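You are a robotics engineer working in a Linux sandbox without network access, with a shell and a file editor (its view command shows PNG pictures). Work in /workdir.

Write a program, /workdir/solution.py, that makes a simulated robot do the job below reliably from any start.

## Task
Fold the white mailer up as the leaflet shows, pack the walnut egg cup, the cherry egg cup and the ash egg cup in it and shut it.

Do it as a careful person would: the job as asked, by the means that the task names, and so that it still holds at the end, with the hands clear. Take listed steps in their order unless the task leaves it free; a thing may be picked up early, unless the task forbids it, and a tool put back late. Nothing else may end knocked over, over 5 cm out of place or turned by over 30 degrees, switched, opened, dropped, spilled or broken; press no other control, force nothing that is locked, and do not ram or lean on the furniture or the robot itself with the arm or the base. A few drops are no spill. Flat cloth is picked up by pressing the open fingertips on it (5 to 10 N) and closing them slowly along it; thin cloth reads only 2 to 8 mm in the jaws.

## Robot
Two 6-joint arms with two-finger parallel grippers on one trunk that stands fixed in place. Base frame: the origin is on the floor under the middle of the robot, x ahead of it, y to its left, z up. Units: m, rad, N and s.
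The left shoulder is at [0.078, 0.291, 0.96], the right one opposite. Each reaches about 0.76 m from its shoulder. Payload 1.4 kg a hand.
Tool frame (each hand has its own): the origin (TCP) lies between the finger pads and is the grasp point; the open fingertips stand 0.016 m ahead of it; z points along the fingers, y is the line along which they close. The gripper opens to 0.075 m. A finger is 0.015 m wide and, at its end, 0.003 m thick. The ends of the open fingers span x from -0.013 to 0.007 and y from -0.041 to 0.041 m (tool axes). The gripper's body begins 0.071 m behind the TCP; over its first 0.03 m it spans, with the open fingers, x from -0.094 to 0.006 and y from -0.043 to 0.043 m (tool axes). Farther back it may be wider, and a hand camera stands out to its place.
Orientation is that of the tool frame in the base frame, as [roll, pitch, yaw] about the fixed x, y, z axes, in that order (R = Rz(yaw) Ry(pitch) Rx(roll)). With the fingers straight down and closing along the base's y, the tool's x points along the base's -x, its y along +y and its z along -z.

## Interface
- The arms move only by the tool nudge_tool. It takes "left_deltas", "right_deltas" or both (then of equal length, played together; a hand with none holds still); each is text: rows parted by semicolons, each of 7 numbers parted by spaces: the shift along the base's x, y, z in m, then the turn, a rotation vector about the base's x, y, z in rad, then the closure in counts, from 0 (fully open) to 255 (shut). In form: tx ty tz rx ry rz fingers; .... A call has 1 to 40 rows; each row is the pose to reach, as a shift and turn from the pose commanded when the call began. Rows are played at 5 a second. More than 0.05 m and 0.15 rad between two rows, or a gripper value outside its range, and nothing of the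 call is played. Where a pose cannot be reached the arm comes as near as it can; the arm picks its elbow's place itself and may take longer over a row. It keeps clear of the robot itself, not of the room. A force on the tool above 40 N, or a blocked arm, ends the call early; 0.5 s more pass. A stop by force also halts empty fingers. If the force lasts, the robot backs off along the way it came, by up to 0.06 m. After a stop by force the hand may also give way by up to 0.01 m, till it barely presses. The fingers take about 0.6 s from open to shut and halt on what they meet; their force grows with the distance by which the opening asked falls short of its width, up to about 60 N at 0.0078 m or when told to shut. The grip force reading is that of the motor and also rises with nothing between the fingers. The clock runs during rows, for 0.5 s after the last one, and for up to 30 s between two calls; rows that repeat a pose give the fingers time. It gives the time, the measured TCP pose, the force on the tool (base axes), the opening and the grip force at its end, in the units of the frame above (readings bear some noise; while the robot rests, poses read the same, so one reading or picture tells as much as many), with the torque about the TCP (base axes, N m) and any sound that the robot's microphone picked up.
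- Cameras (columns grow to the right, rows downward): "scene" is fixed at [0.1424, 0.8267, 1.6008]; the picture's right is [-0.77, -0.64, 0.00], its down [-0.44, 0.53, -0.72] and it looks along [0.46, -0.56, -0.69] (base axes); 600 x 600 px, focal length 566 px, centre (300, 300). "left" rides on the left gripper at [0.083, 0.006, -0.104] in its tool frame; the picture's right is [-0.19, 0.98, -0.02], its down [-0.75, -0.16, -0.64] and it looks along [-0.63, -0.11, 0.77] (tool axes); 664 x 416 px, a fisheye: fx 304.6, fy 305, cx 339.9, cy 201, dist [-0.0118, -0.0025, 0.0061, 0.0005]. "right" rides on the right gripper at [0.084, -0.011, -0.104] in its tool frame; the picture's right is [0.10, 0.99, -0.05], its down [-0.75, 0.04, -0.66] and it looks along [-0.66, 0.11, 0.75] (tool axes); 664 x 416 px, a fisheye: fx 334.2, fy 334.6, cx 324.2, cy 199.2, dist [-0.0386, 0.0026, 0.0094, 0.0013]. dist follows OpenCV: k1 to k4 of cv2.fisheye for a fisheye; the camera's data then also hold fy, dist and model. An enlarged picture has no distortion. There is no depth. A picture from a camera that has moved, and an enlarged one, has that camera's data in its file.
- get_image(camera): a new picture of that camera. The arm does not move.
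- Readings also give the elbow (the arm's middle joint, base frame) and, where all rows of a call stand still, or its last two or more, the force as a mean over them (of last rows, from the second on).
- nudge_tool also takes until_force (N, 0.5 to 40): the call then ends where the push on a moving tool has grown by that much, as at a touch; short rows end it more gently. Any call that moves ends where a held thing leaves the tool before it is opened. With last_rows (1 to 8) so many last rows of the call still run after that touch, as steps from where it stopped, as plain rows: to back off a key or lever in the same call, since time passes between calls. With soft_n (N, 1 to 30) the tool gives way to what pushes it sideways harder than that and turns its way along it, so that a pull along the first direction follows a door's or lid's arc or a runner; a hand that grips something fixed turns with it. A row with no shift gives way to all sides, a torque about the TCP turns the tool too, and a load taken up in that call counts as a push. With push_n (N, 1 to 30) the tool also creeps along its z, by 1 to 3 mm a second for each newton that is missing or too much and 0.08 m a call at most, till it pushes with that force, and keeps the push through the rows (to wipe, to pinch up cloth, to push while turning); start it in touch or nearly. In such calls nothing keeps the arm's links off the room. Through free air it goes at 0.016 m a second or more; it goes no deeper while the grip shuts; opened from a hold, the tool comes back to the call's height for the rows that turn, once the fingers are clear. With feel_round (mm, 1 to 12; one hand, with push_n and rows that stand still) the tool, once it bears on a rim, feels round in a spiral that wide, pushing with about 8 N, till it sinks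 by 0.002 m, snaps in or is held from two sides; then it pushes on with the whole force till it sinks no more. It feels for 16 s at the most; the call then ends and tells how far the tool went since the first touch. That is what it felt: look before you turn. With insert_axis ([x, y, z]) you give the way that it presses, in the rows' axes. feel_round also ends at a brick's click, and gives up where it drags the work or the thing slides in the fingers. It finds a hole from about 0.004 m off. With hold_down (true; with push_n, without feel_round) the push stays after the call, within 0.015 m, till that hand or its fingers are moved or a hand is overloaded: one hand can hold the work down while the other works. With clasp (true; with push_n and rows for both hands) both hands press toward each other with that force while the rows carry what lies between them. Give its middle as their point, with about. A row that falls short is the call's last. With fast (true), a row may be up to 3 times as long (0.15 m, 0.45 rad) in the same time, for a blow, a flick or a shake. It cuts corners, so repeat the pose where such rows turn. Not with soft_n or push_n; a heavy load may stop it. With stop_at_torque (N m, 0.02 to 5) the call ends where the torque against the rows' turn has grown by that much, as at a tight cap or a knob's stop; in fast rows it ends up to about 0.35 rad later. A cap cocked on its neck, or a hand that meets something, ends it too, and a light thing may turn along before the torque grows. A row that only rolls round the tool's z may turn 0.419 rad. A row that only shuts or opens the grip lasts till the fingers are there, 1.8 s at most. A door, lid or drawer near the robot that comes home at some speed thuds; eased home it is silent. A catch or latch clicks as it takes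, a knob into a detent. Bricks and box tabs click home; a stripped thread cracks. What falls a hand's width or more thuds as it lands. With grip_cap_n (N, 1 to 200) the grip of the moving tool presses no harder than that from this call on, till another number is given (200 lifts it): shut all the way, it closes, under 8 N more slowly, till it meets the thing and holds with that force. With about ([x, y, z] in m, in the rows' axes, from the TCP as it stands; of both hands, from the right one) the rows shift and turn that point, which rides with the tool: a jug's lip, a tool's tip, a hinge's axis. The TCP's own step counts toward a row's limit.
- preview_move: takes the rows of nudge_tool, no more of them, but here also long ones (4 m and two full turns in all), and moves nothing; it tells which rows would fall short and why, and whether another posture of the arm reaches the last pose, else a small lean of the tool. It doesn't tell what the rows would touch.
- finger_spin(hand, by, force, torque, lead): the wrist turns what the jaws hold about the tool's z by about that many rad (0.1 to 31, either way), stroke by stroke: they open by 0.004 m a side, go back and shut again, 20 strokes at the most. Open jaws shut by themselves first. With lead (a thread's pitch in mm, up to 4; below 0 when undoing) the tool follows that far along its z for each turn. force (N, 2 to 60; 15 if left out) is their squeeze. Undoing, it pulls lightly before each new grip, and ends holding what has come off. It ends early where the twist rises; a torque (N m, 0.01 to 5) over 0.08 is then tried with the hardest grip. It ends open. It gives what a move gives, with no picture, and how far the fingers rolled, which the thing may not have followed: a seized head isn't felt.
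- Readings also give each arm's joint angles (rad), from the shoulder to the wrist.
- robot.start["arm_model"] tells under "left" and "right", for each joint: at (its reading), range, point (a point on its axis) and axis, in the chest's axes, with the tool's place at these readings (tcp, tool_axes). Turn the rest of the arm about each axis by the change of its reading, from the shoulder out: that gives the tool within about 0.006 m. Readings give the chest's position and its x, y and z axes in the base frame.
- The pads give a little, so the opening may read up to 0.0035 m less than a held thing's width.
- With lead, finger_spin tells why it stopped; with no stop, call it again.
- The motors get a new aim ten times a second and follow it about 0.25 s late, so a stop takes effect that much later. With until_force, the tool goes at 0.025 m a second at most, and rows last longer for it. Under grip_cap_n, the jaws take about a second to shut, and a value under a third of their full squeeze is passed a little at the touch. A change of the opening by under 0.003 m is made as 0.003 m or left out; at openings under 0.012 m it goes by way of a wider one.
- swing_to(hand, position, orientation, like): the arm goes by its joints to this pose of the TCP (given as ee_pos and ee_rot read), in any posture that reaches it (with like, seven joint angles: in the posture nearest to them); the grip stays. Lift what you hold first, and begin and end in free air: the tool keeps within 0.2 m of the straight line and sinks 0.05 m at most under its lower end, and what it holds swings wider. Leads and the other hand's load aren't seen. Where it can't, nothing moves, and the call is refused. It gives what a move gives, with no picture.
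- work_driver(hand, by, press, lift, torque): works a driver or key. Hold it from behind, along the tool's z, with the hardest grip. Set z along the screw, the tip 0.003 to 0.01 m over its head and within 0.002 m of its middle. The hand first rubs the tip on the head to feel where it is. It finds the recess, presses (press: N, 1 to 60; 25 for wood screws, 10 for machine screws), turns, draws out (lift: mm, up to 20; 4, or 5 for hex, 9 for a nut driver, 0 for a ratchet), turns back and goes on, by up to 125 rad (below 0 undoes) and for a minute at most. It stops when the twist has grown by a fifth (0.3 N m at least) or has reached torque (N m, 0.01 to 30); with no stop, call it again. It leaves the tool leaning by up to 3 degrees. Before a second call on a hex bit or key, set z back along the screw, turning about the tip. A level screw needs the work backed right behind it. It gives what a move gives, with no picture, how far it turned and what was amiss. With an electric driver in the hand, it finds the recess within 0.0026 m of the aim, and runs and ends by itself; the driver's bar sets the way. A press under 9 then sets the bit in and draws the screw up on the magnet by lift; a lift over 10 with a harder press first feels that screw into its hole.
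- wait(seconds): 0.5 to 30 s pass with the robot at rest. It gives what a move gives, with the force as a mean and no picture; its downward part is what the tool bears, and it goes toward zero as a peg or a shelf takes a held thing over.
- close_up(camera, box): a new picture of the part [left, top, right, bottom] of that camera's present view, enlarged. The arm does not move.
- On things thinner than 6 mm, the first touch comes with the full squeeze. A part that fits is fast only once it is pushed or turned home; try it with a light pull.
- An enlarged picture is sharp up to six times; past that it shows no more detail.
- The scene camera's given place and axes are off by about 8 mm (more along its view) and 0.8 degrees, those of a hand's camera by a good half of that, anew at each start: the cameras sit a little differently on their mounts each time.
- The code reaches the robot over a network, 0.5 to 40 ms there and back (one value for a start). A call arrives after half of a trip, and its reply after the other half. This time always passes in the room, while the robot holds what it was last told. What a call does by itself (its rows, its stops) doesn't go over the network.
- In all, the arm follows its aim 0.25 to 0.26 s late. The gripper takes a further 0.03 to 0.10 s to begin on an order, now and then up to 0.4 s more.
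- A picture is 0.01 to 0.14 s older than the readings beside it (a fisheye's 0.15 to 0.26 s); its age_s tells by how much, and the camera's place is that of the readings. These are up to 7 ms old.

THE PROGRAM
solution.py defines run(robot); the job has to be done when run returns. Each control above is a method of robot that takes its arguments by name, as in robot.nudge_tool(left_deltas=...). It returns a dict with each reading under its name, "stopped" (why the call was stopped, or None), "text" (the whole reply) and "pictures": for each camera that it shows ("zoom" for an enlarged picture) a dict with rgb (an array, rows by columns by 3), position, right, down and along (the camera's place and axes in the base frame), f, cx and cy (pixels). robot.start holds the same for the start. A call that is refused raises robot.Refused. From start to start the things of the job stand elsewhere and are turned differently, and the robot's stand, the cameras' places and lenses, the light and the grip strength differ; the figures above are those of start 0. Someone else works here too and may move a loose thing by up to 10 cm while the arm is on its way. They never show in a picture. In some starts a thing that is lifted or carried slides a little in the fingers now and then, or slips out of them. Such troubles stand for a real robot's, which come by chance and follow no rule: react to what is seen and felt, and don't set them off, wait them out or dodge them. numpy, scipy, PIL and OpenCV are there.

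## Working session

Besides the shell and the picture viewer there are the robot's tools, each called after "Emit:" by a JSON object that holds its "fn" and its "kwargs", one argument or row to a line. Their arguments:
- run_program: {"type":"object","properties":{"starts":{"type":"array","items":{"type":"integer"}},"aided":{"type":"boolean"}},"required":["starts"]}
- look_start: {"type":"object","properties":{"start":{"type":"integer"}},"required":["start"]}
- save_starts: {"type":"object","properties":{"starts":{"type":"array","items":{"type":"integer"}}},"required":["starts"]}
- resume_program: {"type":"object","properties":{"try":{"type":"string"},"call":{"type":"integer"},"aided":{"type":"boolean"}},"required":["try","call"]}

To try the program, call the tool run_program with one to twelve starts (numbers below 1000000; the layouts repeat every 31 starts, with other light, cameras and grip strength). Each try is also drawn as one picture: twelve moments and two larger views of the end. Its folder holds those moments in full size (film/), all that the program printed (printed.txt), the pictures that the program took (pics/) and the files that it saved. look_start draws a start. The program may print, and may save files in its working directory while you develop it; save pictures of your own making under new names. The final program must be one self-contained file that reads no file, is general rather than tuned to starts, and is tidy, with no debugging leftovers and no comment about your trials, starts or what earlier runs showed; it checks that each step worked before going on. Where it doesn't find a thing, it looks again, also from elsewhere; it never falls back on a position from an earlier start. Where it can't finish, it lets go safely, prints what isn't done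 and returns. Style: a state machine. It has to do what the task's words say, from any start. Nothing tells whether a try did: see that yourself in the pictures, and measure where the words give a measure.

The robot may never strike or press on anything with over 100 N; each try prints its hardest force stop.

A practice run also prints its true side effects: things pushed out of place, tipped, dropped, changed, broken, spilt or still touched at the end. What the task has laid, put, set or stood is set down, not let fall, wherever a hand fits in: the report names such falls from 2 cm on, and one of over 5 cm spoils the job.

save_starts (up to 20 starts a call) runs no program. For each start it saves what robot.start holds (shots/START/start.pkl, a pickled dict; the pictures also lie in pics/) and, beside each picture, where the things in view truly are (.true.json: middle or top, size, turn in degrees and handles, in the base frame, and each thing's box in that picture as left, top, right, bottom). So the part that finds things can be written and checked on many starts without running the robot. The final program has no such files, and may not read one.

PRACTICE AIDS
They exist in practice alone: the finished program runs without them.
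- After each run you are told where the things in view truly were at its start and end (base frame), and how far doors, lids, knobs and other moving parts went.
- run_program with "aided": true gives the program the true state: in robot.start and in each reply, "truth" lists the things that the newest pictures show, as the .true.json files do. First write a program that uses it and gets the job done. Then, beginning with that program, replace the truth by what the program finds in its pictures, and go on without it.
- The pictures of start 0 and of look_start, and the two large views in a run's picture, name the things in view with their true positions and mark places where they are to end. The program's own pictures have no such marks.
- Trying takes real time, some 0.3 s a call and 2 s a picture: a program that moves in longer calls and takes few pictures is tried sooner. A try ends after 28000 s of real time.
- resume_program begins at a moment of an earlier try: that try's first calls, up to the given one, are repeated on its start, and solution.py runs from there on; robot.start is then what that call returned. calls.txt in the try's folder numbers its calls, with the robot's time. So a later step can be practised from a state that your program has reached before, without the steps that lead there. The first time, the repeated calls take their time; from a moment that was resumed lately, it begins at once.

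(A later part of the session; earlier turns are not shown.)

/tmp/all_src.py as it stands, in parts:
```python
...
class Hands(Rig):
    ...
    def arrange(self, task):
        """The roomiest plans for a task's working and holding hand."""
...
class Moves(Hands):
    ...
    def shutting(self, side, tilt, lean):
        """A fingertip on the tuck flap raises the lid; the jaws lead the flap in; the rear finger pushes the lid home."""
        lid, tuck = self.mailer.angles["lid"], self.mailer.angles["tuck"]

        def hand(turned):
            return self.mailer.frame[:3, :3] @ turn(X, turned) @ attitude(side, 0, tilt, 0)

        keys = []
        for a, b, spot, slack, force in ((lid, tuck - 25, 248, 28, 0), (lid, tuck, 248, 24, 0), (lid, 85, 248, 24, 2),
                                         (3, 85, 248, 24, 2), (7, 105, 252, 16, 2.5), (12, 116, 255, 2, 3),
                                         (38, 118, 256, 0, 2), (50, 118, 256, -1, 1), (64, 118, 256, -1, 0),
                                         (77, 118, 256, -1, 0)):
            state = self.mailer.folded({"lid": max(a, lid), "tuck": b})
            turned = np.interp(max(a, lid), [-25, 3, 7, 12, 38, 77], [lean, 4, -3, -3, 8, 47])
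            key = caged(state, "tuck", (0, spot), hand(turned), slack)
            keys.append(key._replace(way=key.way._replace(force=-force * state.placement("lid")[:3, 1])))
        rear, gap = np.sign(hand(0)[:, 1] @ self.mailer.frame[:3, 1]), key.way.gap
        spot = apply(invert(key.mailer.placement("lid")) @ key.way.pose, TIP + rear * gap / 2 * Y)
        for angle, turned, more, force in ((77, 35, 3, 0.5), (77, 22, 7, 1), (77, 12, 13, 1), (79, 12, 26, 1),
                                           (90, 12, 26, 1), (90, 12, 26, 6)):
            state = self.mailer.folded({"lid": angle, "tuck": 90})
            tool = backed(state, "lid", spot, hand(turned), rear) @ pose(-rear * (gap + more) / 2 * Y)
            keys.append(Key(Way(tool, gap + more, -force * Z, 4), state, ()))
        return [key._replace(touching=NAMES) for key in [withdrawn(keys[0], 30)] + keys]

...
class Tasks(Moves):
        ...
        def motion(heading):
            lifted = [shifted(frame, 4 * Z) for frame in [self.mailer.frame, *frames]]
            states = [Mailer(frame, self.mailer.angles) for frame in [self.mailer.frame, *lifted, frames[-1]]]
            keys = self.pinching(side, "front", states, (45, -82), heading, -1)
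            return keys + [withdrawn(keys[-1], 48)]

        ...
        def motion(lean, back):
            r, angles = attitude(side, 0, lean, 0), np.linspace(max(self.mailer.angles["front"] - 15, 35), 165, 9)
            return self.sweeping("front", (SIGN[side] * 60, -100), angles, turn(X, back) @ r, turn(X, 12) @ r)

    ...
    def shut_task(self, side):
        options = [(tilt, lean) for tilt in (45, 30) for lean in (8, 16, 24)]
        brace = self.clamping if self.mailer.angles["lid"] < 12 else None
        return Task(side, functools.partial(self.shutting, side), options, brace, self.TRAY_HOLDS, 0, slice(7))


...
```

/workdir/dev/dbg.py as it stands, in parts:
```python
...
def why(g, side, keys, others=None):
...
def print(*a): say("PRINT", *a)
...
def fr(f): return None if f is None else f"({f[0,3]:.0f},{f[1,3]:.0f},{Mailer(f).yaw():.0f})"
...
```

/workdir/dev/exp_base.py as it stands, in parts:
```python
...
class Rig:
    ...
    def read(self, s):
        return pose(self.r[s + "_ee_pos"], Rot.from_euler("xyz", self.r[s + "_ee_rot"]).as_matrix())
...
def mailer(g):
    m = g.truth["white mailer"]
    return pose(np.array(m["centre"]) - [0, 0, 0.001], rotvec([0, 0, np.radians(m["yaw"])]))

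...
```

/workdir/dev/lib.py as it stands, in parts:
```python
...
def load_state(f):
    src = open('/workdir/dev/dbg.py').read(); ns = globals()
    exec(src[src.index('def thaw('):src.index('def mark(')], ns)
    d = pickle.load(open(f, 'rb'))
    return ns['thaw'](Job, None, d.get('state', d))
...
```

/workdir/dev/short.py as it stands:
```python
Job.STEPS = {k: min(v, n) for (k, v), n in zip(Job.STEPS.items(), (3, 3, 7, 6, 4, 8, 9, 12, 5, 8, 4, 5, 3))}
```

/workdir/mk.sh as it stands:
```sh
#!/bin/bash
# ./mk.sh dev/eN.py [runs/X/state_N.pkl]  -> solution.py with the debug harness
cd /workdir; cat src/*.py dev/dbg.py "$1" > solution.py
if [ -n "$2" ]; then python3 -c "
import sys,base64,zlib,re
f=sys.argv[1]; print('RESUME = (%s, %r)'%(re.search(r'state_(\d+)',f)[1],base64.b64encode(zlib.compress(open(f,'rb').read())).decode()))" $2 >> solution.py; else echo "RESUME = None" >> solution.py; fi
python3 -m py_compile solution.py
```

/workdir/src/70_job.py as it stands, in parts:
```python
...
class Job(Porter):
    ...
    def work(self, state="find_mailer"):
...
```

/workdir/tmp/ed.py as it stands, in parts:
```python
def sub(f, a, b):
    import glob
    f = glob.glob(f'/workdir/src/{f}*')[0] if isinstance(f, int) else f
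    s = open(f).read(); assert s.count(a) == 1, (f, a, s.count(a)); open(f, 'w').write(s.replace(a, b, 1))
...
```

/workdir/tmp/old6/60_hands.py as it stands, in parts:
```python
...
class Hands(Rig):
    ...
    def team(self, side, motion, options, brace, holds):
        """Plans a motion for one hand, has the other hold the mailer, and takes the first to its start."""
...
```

```bash
cd /workdir && cat dev/dbg.py dev/dry_more.py; cat dev/lib.py | head -60; cat tmp/ed.py; ls runs | tail -12
```

```text
# ---- development harness
import pickle, time, os, builtins, traceback
np.set_printoptions(precision=1, suppress=True, linewidth=200)
_out = open("out.txt", "w")
def say(*a): builtins.print(*a, file=_out, flush=True)
LONG = {"front": "front wall", "back": "back wall", "lid": "lid", "tuck": "tuck flap"}
for _s in SIDES: LONG.update({_s + " front ear": _s + " front ear", _s + " back ear": _s + " back ear", _s + " outer": _s + " outer wall", _s + " top": _s + " wall top", _s + " inner": _s + " inner wall", _s + " wing": _s + " lid wing"})
def short(n): return n if " " not in n else "".join(w[0] for w in n.split())
class Spy:
    def __init__(self, robot):
        self.r, self.start, self.Refused, self.n, self.last, self.truth, self.age = robot, robot.start, robot.Refused, 0, robot.start, {}, {}
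        self.moved = 0
    def note(self, r):
        for t in r.get("truth") or []:
            n = t["name"].replace("white mailer ", ""); self.truth[n] = t; self.age[n] = self.n
    def __getattr__(self, name):
        def call(**kw):
            r = getattr(self.r, name)(**kw); self.n += 1; self.last = r; self.note(r); self.moved = self.moved if name in ("get_image", "close_up") else self.n
            odd = [l[-170:] for l in r["text"].split("\n") if any(w in l for w in ("reach", "sound", "heard", "click", "thud", "stopped", "blocked"))]
            if odd: say("   !!", self.n, *odd)
            return r
        return call
def tell(g, tag="", side=None):
    r = g.robot; m = r.truth.get("white mailer"); f = g.mailer.frame; s = ""
    if side:
        a = g.arms[side]; s = f"{side[0]} tip={apply(invert(f) @ a.tool(), TIP)} aim={apply(invert(f) @ a.aimed(), TIP)} F={(f[:3,:3].T @ a.force).round(0)} o={a.opening:.0f} "
    if m: s += f"box={(np.array(m['centre']) * 1000).round().astype(int)},{m['yaw']:.0f},{m['tilt']} "
    if not side: s += f"est={f[:3,3]},{g.mailer.yaw():.1f} "
    for n in NAMES[1:]:
        t = r.truth.get(LONG[n]); fresh = t is not None and r.age[LONG[n]] >= r.moved; e = g.mailer.angles[n]
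        key = (round(t['now']) if fresh else None, None if side else round(e))
        old = g.__dict__.setdefault("told", {}).get(n, (0, 0))
        if any(k is not None and abs(k - o) > 1 for k, o in zip(key, old)) or (fresh and not side and abs(t['now'] - e) > 3):
            s += f" {short(n)}=" + (f"{t['now']:.0f}" if fresh else "?") + ("" if side else f"/{e:.0f}" + (f"~{g.doubt[n]:.0f}" if g.doubt[n] > 2 else ""))
            g.told[n] = tuple(o if k is None else k for k, o in zip(key, old))
    say(f"[{r.n}] {tag} {s}")
def overlay(view, mailer, name):
    im = cv2.resize(view.rgb[:, :, ::-1].astype(np.uint8), None, fx=1, fy=1)
    o = Outline(view, mailer)
    for p, w in zip(o.pixel, o.found()):
        cv2.circle(im, tuple(np.round(p * 8).astype(int)), 6, (0, 200, 0) if w > .4 else (0, 0, 255), -1, cv2.LINE_AA, 3)
    cv2.imwrite(name + ".jpg", im, [cv2.IMWRITE_JPEG_QUALITY, 92])
_fit = Rig.fit
def _spy_fit(self, camera, view, *a):
    name = f"v{self.robot.n:03d}{camera[0]}"
    pickle.dump(dict(camera=camera, view={k: (v.astype(np.uint8) if k == "rgb" else v) for k, v in view.__dict__.items() if k not in ("pale", "soft")}, state=freeze(self), truth=self.robot.truth, age={k: self.robot.n - v for k, v in self.robot.age.items()}), open(name + ".pkl", "wb"))
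    if CHEAT: cheat(self)
    t0 = time.time(); fit = _fit(self, camera, view, *a)
    overlay(view, self.mailer, name)
    tell(self, f"look {camera[0]} " + (f"{fit.found.mean():.2f}x{len(fit.found)}" if fit else "FAILED") + f" {time.time()-t0:.1f}s")
    return fit
Rig.fit = _spy_fit
def freeze(g):
    d = {k: v for k, v in g.__dict__.items() if k not in ("robot", "arms", "belief", "mailer", "heard", "bench", "album")}
    d["bench"] = g.bench and {k: v for k, v in g.bench.__dict__.items() if k != "free"}
    d["first_pictures"] = {c: {**p, "rgb": np.shape(p["rgb"])} for c, p in g.first_pictures.items()}
    return dict(rest=d, mean=g.belief.mean, cover=g.belief.cover, angles=g.mailer.angles,
                arms={s: {k: v for k, v in a.__dict__.items() if k not in ("chain", "nominal")} for s, a in g.arms.items()},
                chains={s: a.nominal.__dict__ for s, a in g.arms.items()})
def thaw(cls, robot, d):
    g = cls.__new__(cls); g.cups = []; g.packed = []; g.rivals = []; g.__dict__.update(d["rest"]); g.robot, g.heard, g.belief, g.arms = robot, "", Belief(), {}
    g.belief.mean, g.belief.cover = d["mean"].copy(), d["cover"].copy(); g.mailer = Mailer(g.belief.frame(), d["angles"])
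    for s in SIDES:
        a = g.arms[s] = Arm.__new__(Arm); a.lost = a.laden = False; a.__dict__.update(d["arms"][s]); a.nominal = Chain.__new__(Chain); a.nominal.__dict__.update(d["chains"][s])
    b = g.bench = Bench.__new__(Bench); g.album = []
    b.__dict__.update(d["rest"].get("bench") or dict(height=746., point=np.array([275., 0, 746]), inward=unit([1, -.08, 0]), taken=(CELLS[..., 0] > 590) & (np.abs(CELLS[..., 1] - 70) > 165)))
    b.free = ndimage.distance_transform_edt(~b.taken) * CELL
    g.recalibrate()
    g.first_pictures = {c: {**p, "rgb": np.zeros(p["rgb"], np.uint8)} for c, p in g.first_pictures.items()}
    return g
def mark(g, tag):
    pickle.dump(freeze(g), open(f"state_{g.robot.n}.pkl", "wb")); say(f"=== MARK {tag} call {g.robot.n}")
def zoom(g, radius=190, height=50):
    v = View(g.first_pictures["scene"]); v.camera = moved(v.given, g.belief["scene"]); p = g.mailer.frame[:3, 3] + Z * height
    c = v.project(p); h = v.focal[0] * radius / np.linalg.norm(p - v.camera[:3, 3]); c = np.clip(c, h, 600 - h)
    pic = g.robot.close_up(camera="scene", box=[int(c[0] - h), int(c[1] - h), int(c[0] + h), int(c[1] + h)])["pictures"]["zoom"]
    cv2.imwrite(f"z{g.robot.n:03d}.jpg", np.asarray(pic["rgb"])[:, :, ::-1])
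    return pic

_plans = Hands.plans
def _spy_plans(self, side, motion, options, others=None, count=1):
    t0 = time.time(); r = _plans(self, side, motion, options, others, count)
    if VERBOSE: say("     plan", side[0], [(round(p.margin), tuple(o for o in p.option if not isinstance(o, np.ndarray))) for p in r[:2]], f"{time.time()-t0:.1f}s")
    return r
Hands.plans = _spy_plans
VERBOSE = True
CHEAT = False
def stepwise(g, side, keys, tag="", first=0):
    for i, k in enumerate(keys):
        if i < first: continue
        g.move(side, *([kk.way for kk in keys[:i + 1]] if i == first else [k.way])); tell(g, f"{tag}{i}", side)
def run(robot):
    spy = Spy(robot)
    if RESUME:
        import base64, zlib
        g = thaw(Job, spy, pickle.loads(zlib.decompress(base64.b64decode(RESUME[1])))); spy.n = RESUME[0]
    else:
        g = Job(spy)
    spy.note(robot.start)
    try:
        experiment(g)
    except Exception:
        say('\n'.join(l[:170] for l in traceback.format_exc().split('\n') if '^^' not in l and '~~' not in l)[-900:])
    try: mark(g, "end")
    except Exception as e: say("no mark", e)
def cheat(g):
    r = g.robot
    g.expect({n: r.truth[LONG[n]]["now"] for n in NAMES[1:] if LONG[n] in r.truth and r.age[LONG[n]] >= r.moved}, 1.0)
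def peek(g, side, radius=200):
    g.belief.loosen(3, 2); pic = zoom(g, radius); v = g.view(side); cheat(g); g.fit(side, v); cheat(g)
def ang(g, *names):
    """true angles of some creases, by zooming on them until they are listed"""
    out = []
    for n in names:
        r = g.robot
        if r.age.get(LONG[n], -9) < r.moved:
            v = View(g.first_pictures["scene"]); v.camera = moved(v.given, g.belief["scene"])
            c = v.project(apply(g.mailer.placement(n), [*PANELS[n].outline.mean(0), 0]))
            r.close_up(camera="scene", box=[int(c[0] - 14), int(c[1] - 14), int(c[0] + 14), int(c[1] + 14)])
        for cam in SIDES:
            if r.age.get(LONG[n], -9) < r.moved: r.get_image(camera=cam)
        out.append(f"{short(n)}={r.truth[LONG[n]]['now']:.0f}" if r.age.get(LONG[n], -9) >= r.moved else short(n) + "=?")
    return " ".join(out)
def why(g, side, keys, others=None):
    arm = g.arms[side]; out = []
    for way, m, t in keys:
        q = arm.nominal.guess(way.pose); lim = arm.nominal.limits
        sl = np.minimum(q - lim[:, 0], lim[:, 1] - q); sl[2] = min(sl[2], q[2] - .6); p = g.posture(side, way.pose)
        if p is None: out.append(f"j{sl.argmin()}:{np.degrees(sl.min()):.0f}!"); continue
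        b = arm.chain.balls(p, way.gap); body = b[b[:, 3] > 9]
        v = dict(table=(body[:, 2] - body[:, 3]).min() - g.mailer.frame[2, 3], plat=g.elbow_room(b), things=g.bench.gap(b), cups=ball_gap(b, g.cup_balls()), card=m.gap(b, t), arm=ball_gap(b, others) if others is not None else 99)
        n = min(v, key=v.get); out.append(f"{n} {v[n]:.0f}")
    return ", ".join(out)
def snap(g, side, name): cv2.imwrite(name + ".jpg", np.asarray(g.robot.get_image(camera=side)["pictures"][side]["rgb"])[:, :, ::-1])
def closeup(g, side, point, radius, name):
    v = g.view(side); p = apply(g.mailer.frame, point); c = v.project(p); h = v.focal[0] * radius / np.linalg.norm(p - v.camera[:3, 3])
    pic = g.robot.close_up(camera=side, box=[int(c[0] - 1.6 * h), int(c[1] - h), int(c[0] + 1.6 * h), int(c[1] + h)])["pictures"]["zoom"]
    cv2.imwrite(name + ".jpg", np.asarray(pic["rgb"])[:, :, ::-1], [cv2.IMWRITE_JPEG_QUALITY, 95])

def print(*a): say("PRINT", *a)
VERBOSE = False
T0 = time.time()
STOP = None
class Stop(Exception): pass
def _wrap(name):
    f = getattr(Job, name)
    def step(self):
        if self.__dict__.get("state") != name:
            self.state = name
            if self.mailer: mark(self, f"{name} t={self.robot.last.get('t', 0):.0f} real={time.time() - T0:.0f}")
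        elif not self.caution: pickle.dump(freeze(self), open(f"state_{self.robot.n}.pkl", "wb")); say("--", name, self.robot.n)
        if name == STOP: raise Stop()
        return f(self)
    setattr(Job, name, step)
for _n in Job.STEPS: _wrap(_n)
def fr(f): return None if f is None else f"({f[0,3]:.0f},{f[1,3]:.0f},{Mailer(f).yaw():.0f})"
def _spy(cls, name, show):
    f = getattr(cls, name)
    def call(self, *a, **k):
        t0 = time.time(); r = f(self, *a, **k); s = show(self, r, *a)
        if s: say(f"  {name} {s} {time.time() - t0:.0f}s")
        return r
    setattr(cls, name, call)
_spy(Porter, "best_place", lambda g, r, frames, tasks: r[1] is not g.mailer.frame and f"{r[0]:.0f} {fr(r[1])}")
_spy(Porter, "drag_plans", lambda g, r, frames, sides: r and f"{len(frames)} {fr(frames[0])}->{fr(frames[-1])} {[p.option for p in r.values()]}")
_spy(Porter, "carry", lambda g, r, frames: f"{r} {fr(g.mailer.frame)}")
def true_cups(g): return " ".join(f"{(np.array(t['centre']) * 1000).round().astype(int)}" + (f"tilt{t['tilt']}" if t['tilt'] > 3 else "") for n, t in g.robot.truth.items() if n.endswith("cup") and "centre" in t)
_spy(Porter, "search_cups", lambda g, r: f"{[c[:2].round().astype(int).tolist() for c in g.cups]} true {true_cups(g)} edge {g.bench.point[0]:.0f},{g.bench.inward[1] * 57.3:.1f}")
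_spy(Porter, "move_cup", lambda g, r, *a: f"-> {[c[:2].round().astype(int).tolist() for c in g.cups[-1:] + g.packed]} true {true_cups(g)}")
_fc = find_cups
def find_cups(views, *a):
    r = _fc(views, *a); v = views[0]; im = v.rgb[:, :, ::-1].astype(np.uint8)
    for sc, f in r[:5]:
        c = tuple(np.round(v.project(f + CUP_HEIGHT * Z)).astype(int)); cv2.circle(im, c, 2, (0, 255, 0), -1); cv2.putText(im, f"{sc:.2f}", c, 0, .45, (0, 255, 255))
    cv2.imwrite(f"c{G.robot.n:03d}.jpg", im); say("   cups", G.robot.n, [round(float(x[0]), 2) for x in r[:4]])
    pickle.dump(dict(view={k: (x.astype(np.uint8) if k == "rgb" else x) for k, x in v.__dict__.items() if k not in ("pale", "soft")}, state=freeze(G), truth=G.robot.truth, box=a[1:]), open(f"c{G.robot.n:03d}.pkl", "wb"))
    return r
def experiment(g):
    global G; G = g
    if RESUME: g.tries[g.state] -= 1
    try: g.work(g.__dict__.get("state", "find_mailer"))
    except Stop: pass
def trace(*names, pics=()):
    _play = Rig.play
    def play(self, rows, **k):
        r = _play(self, rows, **k); play.n += 1
        for s in rows: tell(self, f"#{play.n} " + ang(self, *names), s)
        if play.n in pics: zoom(self, 230)
        return r
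    play.n = 0; Rig.play = play
def once(name):
    f = getattr(Job, name)
    def g(self, *a, **k): f(self, *a, **k); raise Stop()
    setattr(Job, name, g)

if not RESUME:
    _t = json.load(open(sorted(__import__("glob").glob(f"/workdir/shots/{START}/pics/*scene*.true.json"))[0]))
    _t = _t if isinstance(_t, list) else _t["things"]
    WORLD = [np.array(t["centre"]) * 1000 for t in _t if t["name"].endswith("cup")]
else:
    WORLD = list(pickle.loads(zlib.decompress(base64.b64decode(RESUME[1])))["rest"]["cups"])
def find_cups(views, bench, low, high):
    return [(0.8, level(c, bench.height)) for c in WORLD if views[0].shows(level(c, bench.height + 42)[None])[0]]
_reply = Fake.reply
def reply(s):
    r = _reply(s)
    if "G" in globals():
        for n, a in G.arms.items():
            p = a.aimed()[:3, 3]
            if a.gap > 1: HELD.pop(n, None)
            elif n not in HELD:
                for i, c in enumerate(WORLD):
                    if np.linalg.norm((p - c)[:2]) < 10 and p[2] < G.mailer.frame[2, 3] + 40: HELD[n] = i
            if n in HELD: WORLD[HELD[n]] = p.copy(); r[n + "_opening"] = 0.039
    return r
HELD = {}
Fake.reply = reply
def get_image(s, camera):
    r = s.reply()
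    if camera == "scene" and G.state == "find_mailer": r["pictures"] = s.start["pictures"]
    return r
Fake.get_image = get_image
_st = Job.press_wall
def seat(self, side): _st(self, side); self.heard += "click click"
Job.press_wall = seat
_B = {}
def bench(b, views, frame):
    if not _B:
        _bench(b, views, frame)
        if START == "11": b.point, b.inward = np.array([264., 0, b.height]), unit([1, 0.03, 0])
        if START == "12": b.point, b.inward = np.array([255., 0, b.height]), unit([1, -0.03, 0])
        _B.update(b.__dict__)
    b.__dict__.update(_B)
Bench.__init__ = bench
Job.recover = lambda s: (_ for _ in ()).throw(Stop())
_view, _V = Rig.view, []
def view(s, camera, picture=None):
    v = _view(s, camera, picture)
    if camera == "scene" and s.state == "find_mailer":
        _V.append(v.balls); v.balls = _V[0]
    return v
Rig.view = view
"""offline access to the modules in src/"""
import sys, json, pickle, glob, os, re
open('/tmp/all_src.py', 'w').write("".join(open(_f).read() for _f in sorted(glob.glob('/workdir/src/*.py'))))
exec(compile(open('/tmp/all_src.py').read(), '/tmp/all_src.py', 'exec'))
np.set_printoptions(precision=2, suppress=True, linewidth=200)
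def picture(f):
    f = f.replace('.png', '')
    c = json.load(open(f + '.json'))
    c['rgb'] = cv2.imread(f + '.png')[:, :, ::-1].copy()
    return c
def reading(r, s): return pose(np.array(r[s + '_ee_pos']) * 1000, Rotation.from_euler('xyz', r[s + '_ee_rot']).as_matrix())
def draw(view, mailer, scale=1, reach=3):
    im = cv2.resize(view.rgb[:, :, ::-1].astype(np.uint8), None, fx=scale, fy=scale, interpolation=cv2.INTER_CUBIC)
    o = Outline(view, mailer)
    if len(o.index):
        d, w = o.measure(reach)
        for p, dd, ww in zip(o.pixel, d, w):
            cv2.circle(im, tuple(np.round(((p + .5) * scale - .5) * 8).astype(int)), 8, (0, 200, 0) if ww > .5 and abs(dd) < 1.5 else (0, 0, 255), -1, cv2.LINE_AA, 3)
    return im
def grid(ims, cols, out='/workdir/tmp/m.png'):
    h = max(i.shape[0] for i in ims); w = max(i.shape[1] for i in ims)
    rows = -(-len(ims) // cols)
    m = np.zeros((rows * h, cols * w, 3), np.uint8)
    for k, i in enumerate(ims):
        m[k // cols * h:k // cols * h + i.shape[0], k % cols * w:k % cols * w + i.shape[1]] = i
    cv2.imwrite(out, m)
def load_state(f):
    src = open('/workdir/dev/dbg.py').read(); ns = globals()
    exec(src[src.index('def thaw('):src.index('def mark(')], ns)
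    d = pickle.load(open(f, 'rb'))
    return ns['thaw'](Job, None, d.get('state', d))
LONG = {"front": "front wall", "back": "back wall", "lid": "lid", "tuck": "tuck flap"}
for _s in SIDES: LONG.update({_s + " front ear": _s + " front ear", _s + " back ear": _s + " back ear", _s + " outer": _s + " outer wall", _s + " top": _s + " wall top", _s + " inner": _s + " inner wall", _s + " wing": _s + " lid wing"})
def short(n): return n if " " not in n else "".join(w[0] for w in n.split())
def unpack(d):
    v = View.__new__(View); v.__dict__.update(d); v.rgb = v.rgb.astype(np.float32)
    v.soft = cv2.GaussianBlur(v.rgb, (0, 0), 0.6); v.pale = cv2.GaussianBlur(0.7 * v.rgb[..., 2] + 0.3 * v.rgb[..., 1], (0, 0), 0.6); return v
def case(f):
    d = pickle.load(open(f, 'rb')); g = load_state(f)
    true = {n: d['truth'][LONG[n]]['now'] for n in NAMES[1:] if LONG[n] in d['truth'] and d['age'][LONG[n]] <= 1}
    return g, d['camera'], unpack(d['view']), true, d['truth'].get('white mailer')
def label(im, t): cv2.putText(im, t, (4, 14), 0, 0.5, (0, 255, 255), 1, cv2.LINE_AA); return im
_src = open('/workdir/dev/dbg.py').read(); exec(_src[_src.index('def why('):_src.index('def snap(')]); exec(_src[_src.index('def fr(f)'):_src.index('def _spy(cls')])
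def last_state(d): return load_state(max(glob.glob(d + '/state_*.pkl'), key=os.path.getmtime))
def sub(f, a, b):
    import glob
    f = glob.glob(f'/workdir/src/{f}*')[0] if isinstance(f, int) else f
    s = open(f).read(); assert s.count(a) == 1, (f, a, s.count(a)); open(f, 'w').write(s.replace(a, b, 1))
def cut(f, a, b, new):
    import glob
    f = glob.glob(f'/workdir/src/{f}*')[0] if isinstance(f, int) else f
    s = open(f).read(); i = s.index(a); j = s.index(b, i + 1) if b else len(s); open(f, 'w').write(s[:i] + new + s[j:])
058_start7
059_start7
060_start4
061_start11
061_start12
061_start14
061_start2
062_start11
062_start12
062_start2
062_start4
063_start12
```

```bash
cd /workdir && cat dev/t.py; cut -c1-200 runs/063_start12/out.txt | tail -40; ls runs/063_start12 | head -40
```

```text
def experiment(g):
    global G; G = g
    keys = g.begin(g.shut_task("left"), OPEN, 30); say(g.holding, {short(k): round(a) for k, a in g.mailer.angles.items() if k not in g.locked()})
    for i, k in enumerate(keys):
        if i == 5: g.park("right")
        if i: g.move("left", k.way); tell(g, f"k{i} {k.mailer.angles['lid']:.0f},{k.mailer.angles['tuck']:.0f} " + ang(g, "lid", "tuck", "left wing"), "left")
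        if i in (1, 4, 5, 6, 7, 9): snap(g, "left", f"s{i}")
[360] look r 0.81x389 1.5s box=[471  53 731],-86,0 est=[467.6  55.6 730.8],-85.4 
[364] look l 0.84x331 0.1s box=[476  54 731],-85,0 est=[473.1  54.9 731.2],-85.4 
{'right': (('front', {'front': 94}, (35, -95), 145, -1, 7), 36, 48), 'left': ((45, 1, 16, 38), 75.0, 30)} {'lid': -28, 'tuck': 60, 'lw': 93, 'rw': 90}
[365] k1 -28,40 lid=-27 tuck=61 lw=94 l tip=[ -1.3 137.6 193.4] aim=[  0.  138.6 192.8] F=[-1. -1. -1.] o=44 box=[476  54 731],-85,0 
[367] k2 -28,60 lid=-27 tuck=61 lw=94 l tip=[ -0.7 128.  191.1] aim=[ -0.  127.4 190.3] F=[1. 2. 1.] o=59 box=[476  54 731],-85,0 
[368] k3 -28,85 lid=-25 tuck=82 lw=94 l tip=[ -0.7 120.7 185.3] aim=[ -0.  121.2 184.3] F=[-0.  1.  3.] o=66 box=[476  54 731],-85,0  lid=-25 tuck=82
[369] k4 5,85 lid=1 tuck=96 lw=94 l tip=[ -0.8  43.  178.8] aim=[ -0.   43.3 179.9] F=[0. 1. 0.] o=52 box=[476  54 731],-85,0  back=91 lid=1 tuck=96
[374] k5 38,85 lid=-8 tuck=64 lw=94 l tip=[ -4.4 -13.7 136.1] aim=[ -0.  -18.  137.6] F=[-0.  1.  0.] o=45 box=[478  49 731],-81,0  lid=-8 tuck=64
[376] k6 38,105 lid=-8 tuck=64 lw=94 l tip=[ -6.2 -12.2 121.4] aim=[ -0.  -13.6 127.7] F=[-0.  0. -0.] o=40 box=[478  49 731],-81,0 
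[378] k7 38,118 lid=-8 tuck=64 lw=94 l tip=[ -5.7  -7.4 118.4] aim=[ -0.  -11.  122.2] F=[-1. -2. -0.] o=33 box=[478  49 731],-81,0 
[380] k8 50,118 lid=-8 tuck=64 lw=94 l tip=[ -2.5 -21.2 105.7] aim=[ -0.  -24.1 106. ] F=[0. 0. 1.] o=33 box=[478  49 731],-81,0 
[384] k9 64,118 lid=-8 tuck=? lw=94 l tip=[  0.1 -33.5  85.1] aim=[ -0.  -34.1  84.5] F=[-0.  0.  1.] o=33 box=[478  49 731],-81,0 
[392] k10 77,118 lid=-8 tuck=? lw=? l tip=[  0.5 -37.3  66.1] aim=[ -0.  -38.5  62.9] F=[0. 0. 2.] o=33 box=[478  49 731],-81,0 
[399] k11 77,90 lid=-9 tuck=? lw=? l tip=[  0.1 -42.8  64.5] aim=[ -0.  -41.8  65.7] F=[ 0.  0. -2.] o=36 box=[472  49 731],-80,0 
[403] k12 77,90 lid=-9 tuck=? lw=94 l tip=[ -3.1 -50.1  65.8] aim=[ -0.  -46.8  71.4] F=[ 1. -1. -1.] o=39 box=[467  49 731],-80,0 
[407] k13 77,90 lid=-9 tuck=? lw=94 l tip=[ -3.6 -53.7  70.2] aim=[ -0.  -50.7  74.4] F=[ 1. -1.  0.] o=45 box=[466  50 731],-80,0 
[411] k14 79,90 lid=-9 tuck=? lw=94 l tip=[ -4.1 -62.7  63.6] aim=[ -0.  -57.8  70.1] F=[1. 1. 0.] o=58 box=[466  50 731],-80,0 
[421] k15 90,90 lid=? tuck=? lw=? l tip=[ -3.1 -64.9  48.4] aim=[ -0.  -60.4  53.1] F=[-0.  0. -1.] o=58 box=[466  50 731],-80,0 
[431] k16 90,90 lid=? tuck=? lw=? l tip=[-20.3 -81.8  27. ] aim=[ -0.  -60.4  53.1] F=[-1. -1.  1.] o=58 box=[466  50 731],-80,0 
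=== MARK end call 431
calls.txt
film
film.png
out.txt
pics
printed.txt
s1.jpg
s4.jpg
s5.jpg
s6.jpg
s7.jpg
s9.jpg
solution.py
state_431.pkl
v360r.jpg
v360r.pkl
v364l.jpg
v364l.pkl
```

```bash
cd /workdir && cat > tmp/q.py <<'E'
exec(open('tmp/ed.py').read())
sub(65,"""(3, 85, 248, 24, 2), (7, 105, 252, 16, 2.5), (12, 116, 255, 2, 3),""","""(0, 85, 248, 24, 2), (3, 105, 252, 16, 2.5), (6, 116, 255, 2, 3),""")
sub(65,"[-25, 3, 7, 12, 38, 77], [lean, 4, -3, -3, 8, 47]","[-25, 0, 3, 6, 38, 77], [lean, 3, -3, -4, 8, 47]")
E
python3 tmp/q.py
cat > tmp/q2.py <<'E'
exec(open('dev/lib.py').read())
for f in ['runs/062_start12/state_358.pkl','runs/057_start7/state_396.pkl','runs/062_start4/state_398.pkl']:
    g=load_state(f); t=g.shut_task('left'); team=g.arrange(t)
    print(f, fr(g.mailer.frame), round(team.margin,1), team.work and (team.work.margin, team.work.option), team.held and (team.held.margin, team.held.option))
    keys=t.motion(*t.options[0]); print(why(g,'left',keys)); print([round(k.way.gap) for k in keys])
E
OMP_NUM_THREADS=1 python3 tmp/q2.py
```

```text
runs/062_start12/state_358.pkl (466,58,-86) 6.6 (np.float64(14.030513130597637), (45, 16)) (np.float64(6.633815074791826), ('front', {'front': 94}, (45, -95), 125, -1, 7))
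j2:-21!, j2:-21!, card 21, card 31, card 46, card 46, card 34, card 31, card 30, card 30, card 30, card 33, card 38, card 45, card 48, card 49, card 49
[32, 32, 49, 55, 47, 44, 32, 36, 35, 35, 35, 38, 42, 48, 61, 61, 61]
runs/057_start7/state_396.pkl (375,38,-85) 6.6 (np.float64(8.335201030304802), (45, 8)) (np.float64(6.6315985735050695), ('front', {'front': 94}, (45, -95), 125, -1, 7))
card 39, card 16, card 21, card 30, card 46, card 46, card 34, card 31, card 30, card 30, plat 12, card 33, card 38, card 45, card 48, card 49, card 49
[32, 32, 50, 56, 47, 44, 32, 36, 35, 35, 35, 38, 42, 48, 61, 61, 61]
runs/062_start4/state_398.pkl (402,47,-86) 6.6 (np.float64(13.605255747708021), (45, 8)) (np.float64(6.628896683869755), ('front', {'front': 94}, (45, -95), 125, -1, 7))
card 39, card 16, card 20, card 30, card 46, card 46, card 34, card 31, card 30, card 30, plat 18, card 33, card 38, card 45, card 48, card 49, card 49
[31, 31, 50, 56, 47, 44, 32, 36, 35, 35, 35, 38, 42, 48, 61, 61, 61]
```

```bash
cd /workdir && (cat dev/short.py; echo; echo 'trace("lid","tuck")') > dev/t.py && ./mk.sh dev/t.py runs/062_start12/state_358.pkl && echo ok
```

```text
ok
```

Emit:
{"fn": "resume_program", "kwargs": {
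  "try": "062_start12",
  "call": 358,
  "aided": true
}}

```text
start 12: the program ran to its end; ended at 2087 s after 327 calls; force stops 0; side effects: order box on the floor; order cup2 on the floor; picture: runs/064_start12/film.png
truly, at the start (base frame, m): white mailer middle [0.441, 0.21, 0.731], turned -93.0 degrees; walnut egg cup middle [0.607, 0.022, 0.75], turned 84.0 degrees; white mailer inside top [0.445, 0.21, 0.732], turned -93.0 degrees; cherry egg cup middle [0.579, -0.083, 0.75], turned 55.0 degrees; ash egg cup middle [0.526, -0.112, 0.75], turned 124.0 degrees; white mailer front wall middle [0.356, 0.215, 0.731], turned to 0.0 degrees (shut 90.0, open 0.0); white mailer left front ear middle [0.363, 0.329, 0.731], turned to -0.0 degrees (shut 90.0, open 0.0); white mailer right front ear middle [0.351, 0.101, 0.731], turned to -0.0 degrees (shut 90.0, open 0.0); white mailer left outer wall middle [0.447, 0.328, 0.731], turned to 0.0 degrees (shut 90.0, open 0.0); white mailer right outer wall middle [0.434, 0.092, 0.731], turned to 0.0 degrees (shut 90.0, open 0.0); white mailer left wall top middle [0.449, 0.357, 0.731], turned to 0.0 degrees (shut 90.0, open 0.0); white mailer right wall top middle [0.433, 0.063, 0.731], turned to 0.0 degrees (shut 90.0, open 0.0); white mailer back wall middle [0.526, 0.205, 0.731], turned to -0.0 degrees (shut 90.0, open 0.0); white mailer left inner wall middle [0.45, 0.386, 0.731], turned to 0.0 degrees (shut 90.0, open 0.0); white mailer right inner wall middle [0.431, 0.034, 0.731], turned to 0.0 degrees (shut 90.0, open 0.0); white mailer left back ear middle [0.531, 0.319, 0.731], turned to 0.0 degrees (shut 90.0, open 0.0)
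truly, at the end (base frame, m): white mailer middle [0.432, -0.114, 0.086], turned 34.0 degrees; walnut egg cup middle [0.488, -0.124, 0.017], turned 129.0 degrees; white mailer inside top [0.435, -0.117, 0.086], turned 34.0 degrees; cherry egg cup middle [0.46, -0.096, 0.017], turned 144.0 degrees; ash egg cup middle [0.575, -0.047, 0.012], turned 131.0 degrees
truly, parts that move: white mailer front wall turns from 90 (shut) to 0 (open) degrees: 0 at the start, 0 to 91.4 on the way, 90.7 at the end; white mailer left front ear turns from 90 (shut) to 0 (open) degrees: -0 at the start, -0 to 89.5 on the way, 89.5 at the end; white mailer right front ear turns from 90 (shut) to 0 (open) degrees: -0 at the start, -0 to -0 on the way, -0 at the end; white mailer left outer wall turns from 90 (shut) to 0 (open) degrees: 0 at the start, 0 to 89.5 on the way, 89.5 at the end; white mailer right outer wall turns from 90 (shut) to 0 (open) degrees: 0 at the start, 0 to 89.5 on the way, 89.5 at the end; white mailer left wall top turns from 90 (shut) to 0 (open) degrees: 0 at the start, 0 to 87.6 on the way, 87.6 at the end; white mailer right wall top turns from 90 (shut) to 0 (open) degrees: 0 at the start, 0 to 86.8 on the way, 86.8 at the end; white mailer back wall turns from 90 (shut) to 0 (open) degrees: -0 at the start, -0 to 91.4 on the way, 91.4 at the end
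```

```bash
cd /workdir; cut -c1-190 runs/064_start12/out.txt | head -70
```

```text
-- shut 358
[362] #1 lid=-27 tuck=? r tip=[ 70.1 -53.3  72.5] aim=[ 70.8 -56.   73.9] F=[ 0.  1. -0.] o=35 box=[471  53 731],-86,0 
[366] #2 lid=-27 tuck=? r tip=[ 71.7 -56.6  73.1] aim=[ 70.8 -56.   73.9] F=[-2.  2.  0.] o=35 box=[471  53 731],-86,0 
[367] look r 0.77x539 1.0s box=[471  53 731],-86,0 est=[466.6  55.3 730.9],-85.9 
[371] #3 lid=-27 tuck=? r tip=[ 46.2 -56.5  35.3] aim=[ 45.  -56.1  37.1] F=[ 3. -1.  8.] o=2 box=[472  53 731],-86,0 
[373] #4 lid=-27 tuck=61 l tip=[-24.2 137.1 204.4] aim=[-23.2 138.1 203.1] F=[-1. -1. -1.] o=29 box=[472  53 731],-86,0 
[374] look l 0.88x329 0.1s box=[472  53 731],-86,0 est=[469.7  54.6 731.1],-85.7  lw=94/92
[375] #5 lid=15 tuck=64 l tip=[  2.1  43.  167.6] aim=[ -0.   35.7 154.3] F=[-1.  1.  6.] o=32 box=[472  53 731],-86,0  back=91 lid=15 tuck=64
[376] #6 lid=6 tuck=51 r tip=[ 74.3 -57.9  73.1] aim=[ 73.  -56.4  74.6] F=[ 0. -2.  0.] o=36 box=[449  49 731],-78,0  lid=6 tuck=51 rw=86
[377] #7 lid=2 tuck=51 r tip=[ 585.1 -274.7  251.3] aim=[ 585.7 -274.2  252.9] F=[-0. -0. -1.] o=36 box=[442  37 731],-69,0  lid=2 rw=84
[378] #8 lid=28 tuck=52 l tip=[ -0.4 -10.2 112.6] aim=[ -0.  -21.4 104.3] F=[1. 1. 2.] o=36 box=[419  28 731],-61,0  lid=28
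[379] look l FAILED 4.6s box=[419  28 731],-61,0 est=[469.7  54.6 731.1],-85.7  lid=28/50~10 tuck=52/118~10 rw=84/91~2
   !! 380 heard: thud, thud
[386] #9 lid=? tuck=? l tip=[-18.4 -77.8  27.4] aim=[ -0.  -55.9  52.8] F=[1. 1. 1.] o=61 box=[ 432 -114   86],34,94 
[394] #10 lid=? tuck=? l tip=[-18.9 -77.9  98.3] aim=[-18.4 -77.8  97.4] F=[ 0. -1. -1.] o=61 box=[ 432 -114   86],34,94 
=== MARK check_lid t=0 real=98 call 394
[401] #11 lid=? tuck=? l tip=[-47.2 -81.9 133.5] aim=[-47.8 -82.2 132.5] F=[ 1.  2. -0.] o=75 box=[ 432 -114   86],34,94 
[408] #12 lid=? tuck=? l tip=[ -4.4 -91.7 173.5] aim=[ -3.3 -92.5 173.8] F=[-1. -1. -1.] o=75 box=[ 432 -114   86],34,94 
[409] look l FAILED 1.3s box=[ 432 -114   86],34,94 est=[469.7  54.6 731.1],-85.7  lid=?/90~5 tuck=?/90 lw=?/90
[416] #13 lid=? tuck=? l tip=[-90.3 -78.1 189.7] aim=[-89.8 -78.5 188.4] F=[-0.  1.  1.] o=75 box=[ 432 -114   86],34,94 
[417] look l FAILED 1.3s box=[ 432 -114   86],34,94 est=[469.7  54.6 731.1],-85.7 
[425] #14 lid=? tuck=? l tip=[-122.2   -1.8  192.2] aim=[-121.9   -1.4  190.5] F=[0. 1. 1.] o=75 box=[ 432 -114   86],34,94 
[426] look l FAILED 8.7s box=[ 432 -114   86],34,94 est=[469.7  54.6 731.1],-85.7  lid=?/15~28 tuck=?/65~10
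[427] look s FAILED 9.0s box=[ 432 -114   86],34,94 est=[469.7  54.6 731.1],-85.7 
[434] #15 lid=? tuck=? l tip=[ 28.4 -89.5 153.6] aim=[ 29.1 -89.6 152.9] F=[-1. -1. -0.] o=75 box=[ 432 -114   86],34,94 
[435] look l FAILED 8.3s box=[ 432 -114   86],34,94 est=[469.7  54.6 731.1],-85.7 
[436] look s FAILED 9.0s box=[ 432 -114   86],34,94 est=[469.7  54.6 731.1],-85.7 
[443] #16 lid=? tuck=? l tip=[ -4.9 -64.6 177.9] aim=[ -4.7 -64.5 177.6] F=[ 1. -0.  0.] o=75 box=[ 432 -114   86],34,94 
[444] look l FAILED 8.9s box=[ 432 -114   86],34,94 est=[469.7  54.6 731.1],-85.7 
[445] look s FAILED 9.0s box=[ 432 -114   86],34,94 est=[469.7  54.6 731.1],-85.7 
[452] #17 lid=? tuck=? l tip=[-93.6   1.6 165.4] aim=[-92.2   1.3 164.9] F=[ 1. -3. -0.] o=75 box=[ 432 -114   86],34,94 
[453] look l FAILED 8.6s box=[ 432 -114   86],34,94 est=[469.7  54.6 731.1],-85.7 
[454] look s FAILED 10.0s box=[ 432 -114   86],34,94 est=[469.7  54.6 731.1],-85.7 
[461] #18 lid=? tuck=? l tip=[-130.1  -54.   184.1] aim=[-128.3  -53.4  183. ] F=[ 0. -0.  1.] o=75 box=[ 432 -114   86],34,94 
[462] look l FAILED 10.0s box=[ 432 -114   86],34,94 est=[469.7  54.6 731.1],-85.7 
[463] look s FAILED 9.8s box=[ 432 -114   86],34,94 est=[469.7  54.6 731.1],-85.7 
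PRINT check_lid: the mailer doesn't look as it should
[464] look s FAILED 12.4s box=[ 432 -114   86],34,94 est=[469.7  54.6 731.1],-85.7 
[471] #19 lid=? tuck=? l tip=[-523.2 -353.   253.7] aim=[-523.1 -351.6  252.9] F=[ 1.  1. -0.] o=75 box=[ 432 -114   86],34,94 
[478] #20 lid=? tuck=? r tip=[121.   11.7 173.1] aim=[120.7  11.8 172.3] F=[ 1. -4. -2.] o=75 box=[ 432 -114   86],34,94 
[479] look r FAILED 11.9s box=[ 432 -114   86],34,94 est=[469.7  54.6 731.1],-85.7 
[480] look s FAILED 10.1s box=[ 432 -114   86],34,94 est=[469.7  54.6 731.1],-85.7 
[487] #21 lid=? tuck=? r tip=[ 90.8 -21.1 210.5] aim=[ 90.8 -20.  211. ] F=[-0.  0.  0.] o=75 box=[ 432 -114   86],34,94 
[488] look r FAILED 11.1s box=[ 432 -114   86],34,94 est=[469.7  54.6 731.1],-85.7 
[489] look s FAILED 10.3s box=[ 432 -114   86],34,94 est=[469.7  54.6 731.1],-85.7 
[496] #22 lid=? tuck=? r tip=[105.7 -55.7  92. ] aim=[105.4 -54.6  94.2] F=[-0.  1.  0.] o=75 box=[ 432 -114   86],34,94 
[497] look r FAILED 11.6s box=[ 432 -114   86],34,94 est=[469.7  54.6 731.1],-85.7 
[498] look s FAILED 10.5s box=[ 432 -114   86],34,94 est=[469.7  54.6 731.1],-85.7 
[505] #23 lid=? tuck=? r tip=[112.2 -91.  125.9] aim=[111.8 -89.9 126.1] F=[-0.  1. -1.] o=75 box=[ 432 -114   86],34,94 
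[506] look r FAILED 11.6s box=[ 432 -114   86],34,94 est=[469.7  54.6 731.1],-85.7 
[507] look s FAILED 10.7s box=[ 432 -114   86],34,94 est=[469.7  54.6 731.1],-85.7 
[514] #24 lid=? tuck=? r tip=[ 93.7 -93.8 110.7] aim=[ 92.2 -93.2 112.1] F=[1. 0. 1.] o=75 box=[ 432 -114   86],34,94 
[515] look r FAILED 10.9s box=[ 432 -114   86],34,94 est=[469.7  54.6 731.1],-85.7 
[516] look s FAILED 9.6s box=[ 432 -114   86],34,94 est=[469.7  54.6 731.1],-85.7 
PRINT check_lid: the mailer doesn't look as it should
[517] look s FAILED 9.0s box=[ 432 -114   86],34,94 est=[469.7  54.6 731.1],-85.7 
[525] #25 lid=? tuck=? r tip=[ 584.6 -275.   251.7] aim=[ 585.7 -274.2  252.9] F=[ 0.  1. -0.] o=75 box=[ 432 -114   86],34,94 
[532] #26 lid=? tuck=? r tip=[103.1 -31.5 207.9] aim=[102.8 -30.4 207.5] F=[0. 0. 0.] o=75 box=[ 432 -114   86],34,94 
[533] look r FAILED 10.7s box=[ 432 -114   86],34,94 est=[469.7  54.6 731.1],-85.7 
[534] look s FAILED 8.6s box=[ 432 -114   86],34,94 est=[469.7  54.6 731.1],-85.7 
[541] #27 lid=? tuck=? r tip=[  53.  -113.5   85.4] aim=[  52.5 -111.9   86.3] F=[-0.  1. -0.] o=75 box=[ 432 -114   86],34,94 
[542] look r FAILED 10.3s box=[ 432 -114   86],34,94 est=[469.7  54.6 731.1],-85.7 
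[543] look s FAILED 7.5s box=[ 432 -114   86],34,94 est=[469.7  54.6 731.1],-85.7 
[550] #28 lid=? tuck=? r tip=[  82.4 -130.5  130.6] aim=[  82.1 -130.4  131.1] F=[-0.  0. -1.] o=75 box=[ 432 -114   86],34,94 
[551] look r FAILED 9.2s box=[ 432 -114   86],34,94 est=[469.7  54.6 731.1],-85.7 
[552] look s FAILED 7.6s box=[ 432 -114   86],34,94 est=[469.7  54.6 731.1],-85.7 
[559] #29 lid=? tuck=? r tip=[  56.9 -112.3  113.7] aim=[  54.  -110.8  115.2] F=[-0.  0.  1.] o=75 box=[ 432 -114   86],34,94 
[560] look r FAILED 9.6s box=[ 432 -114   86],34,94 est=[469.7  54.6 731.1],-85.7 
[561] look s FAILED 7.7s box=[ 432 -114   86],34,94 est=[469.7  54.6 731.1],-85.7 
[568] #30 lid=? tuck=? r tip=[-18.3 -57.8 140.4] aim=[-19.8 -58.1 140.6] F=[-0.  1. -0.] o=75 box=[ 432 -114   86],34,94 
```

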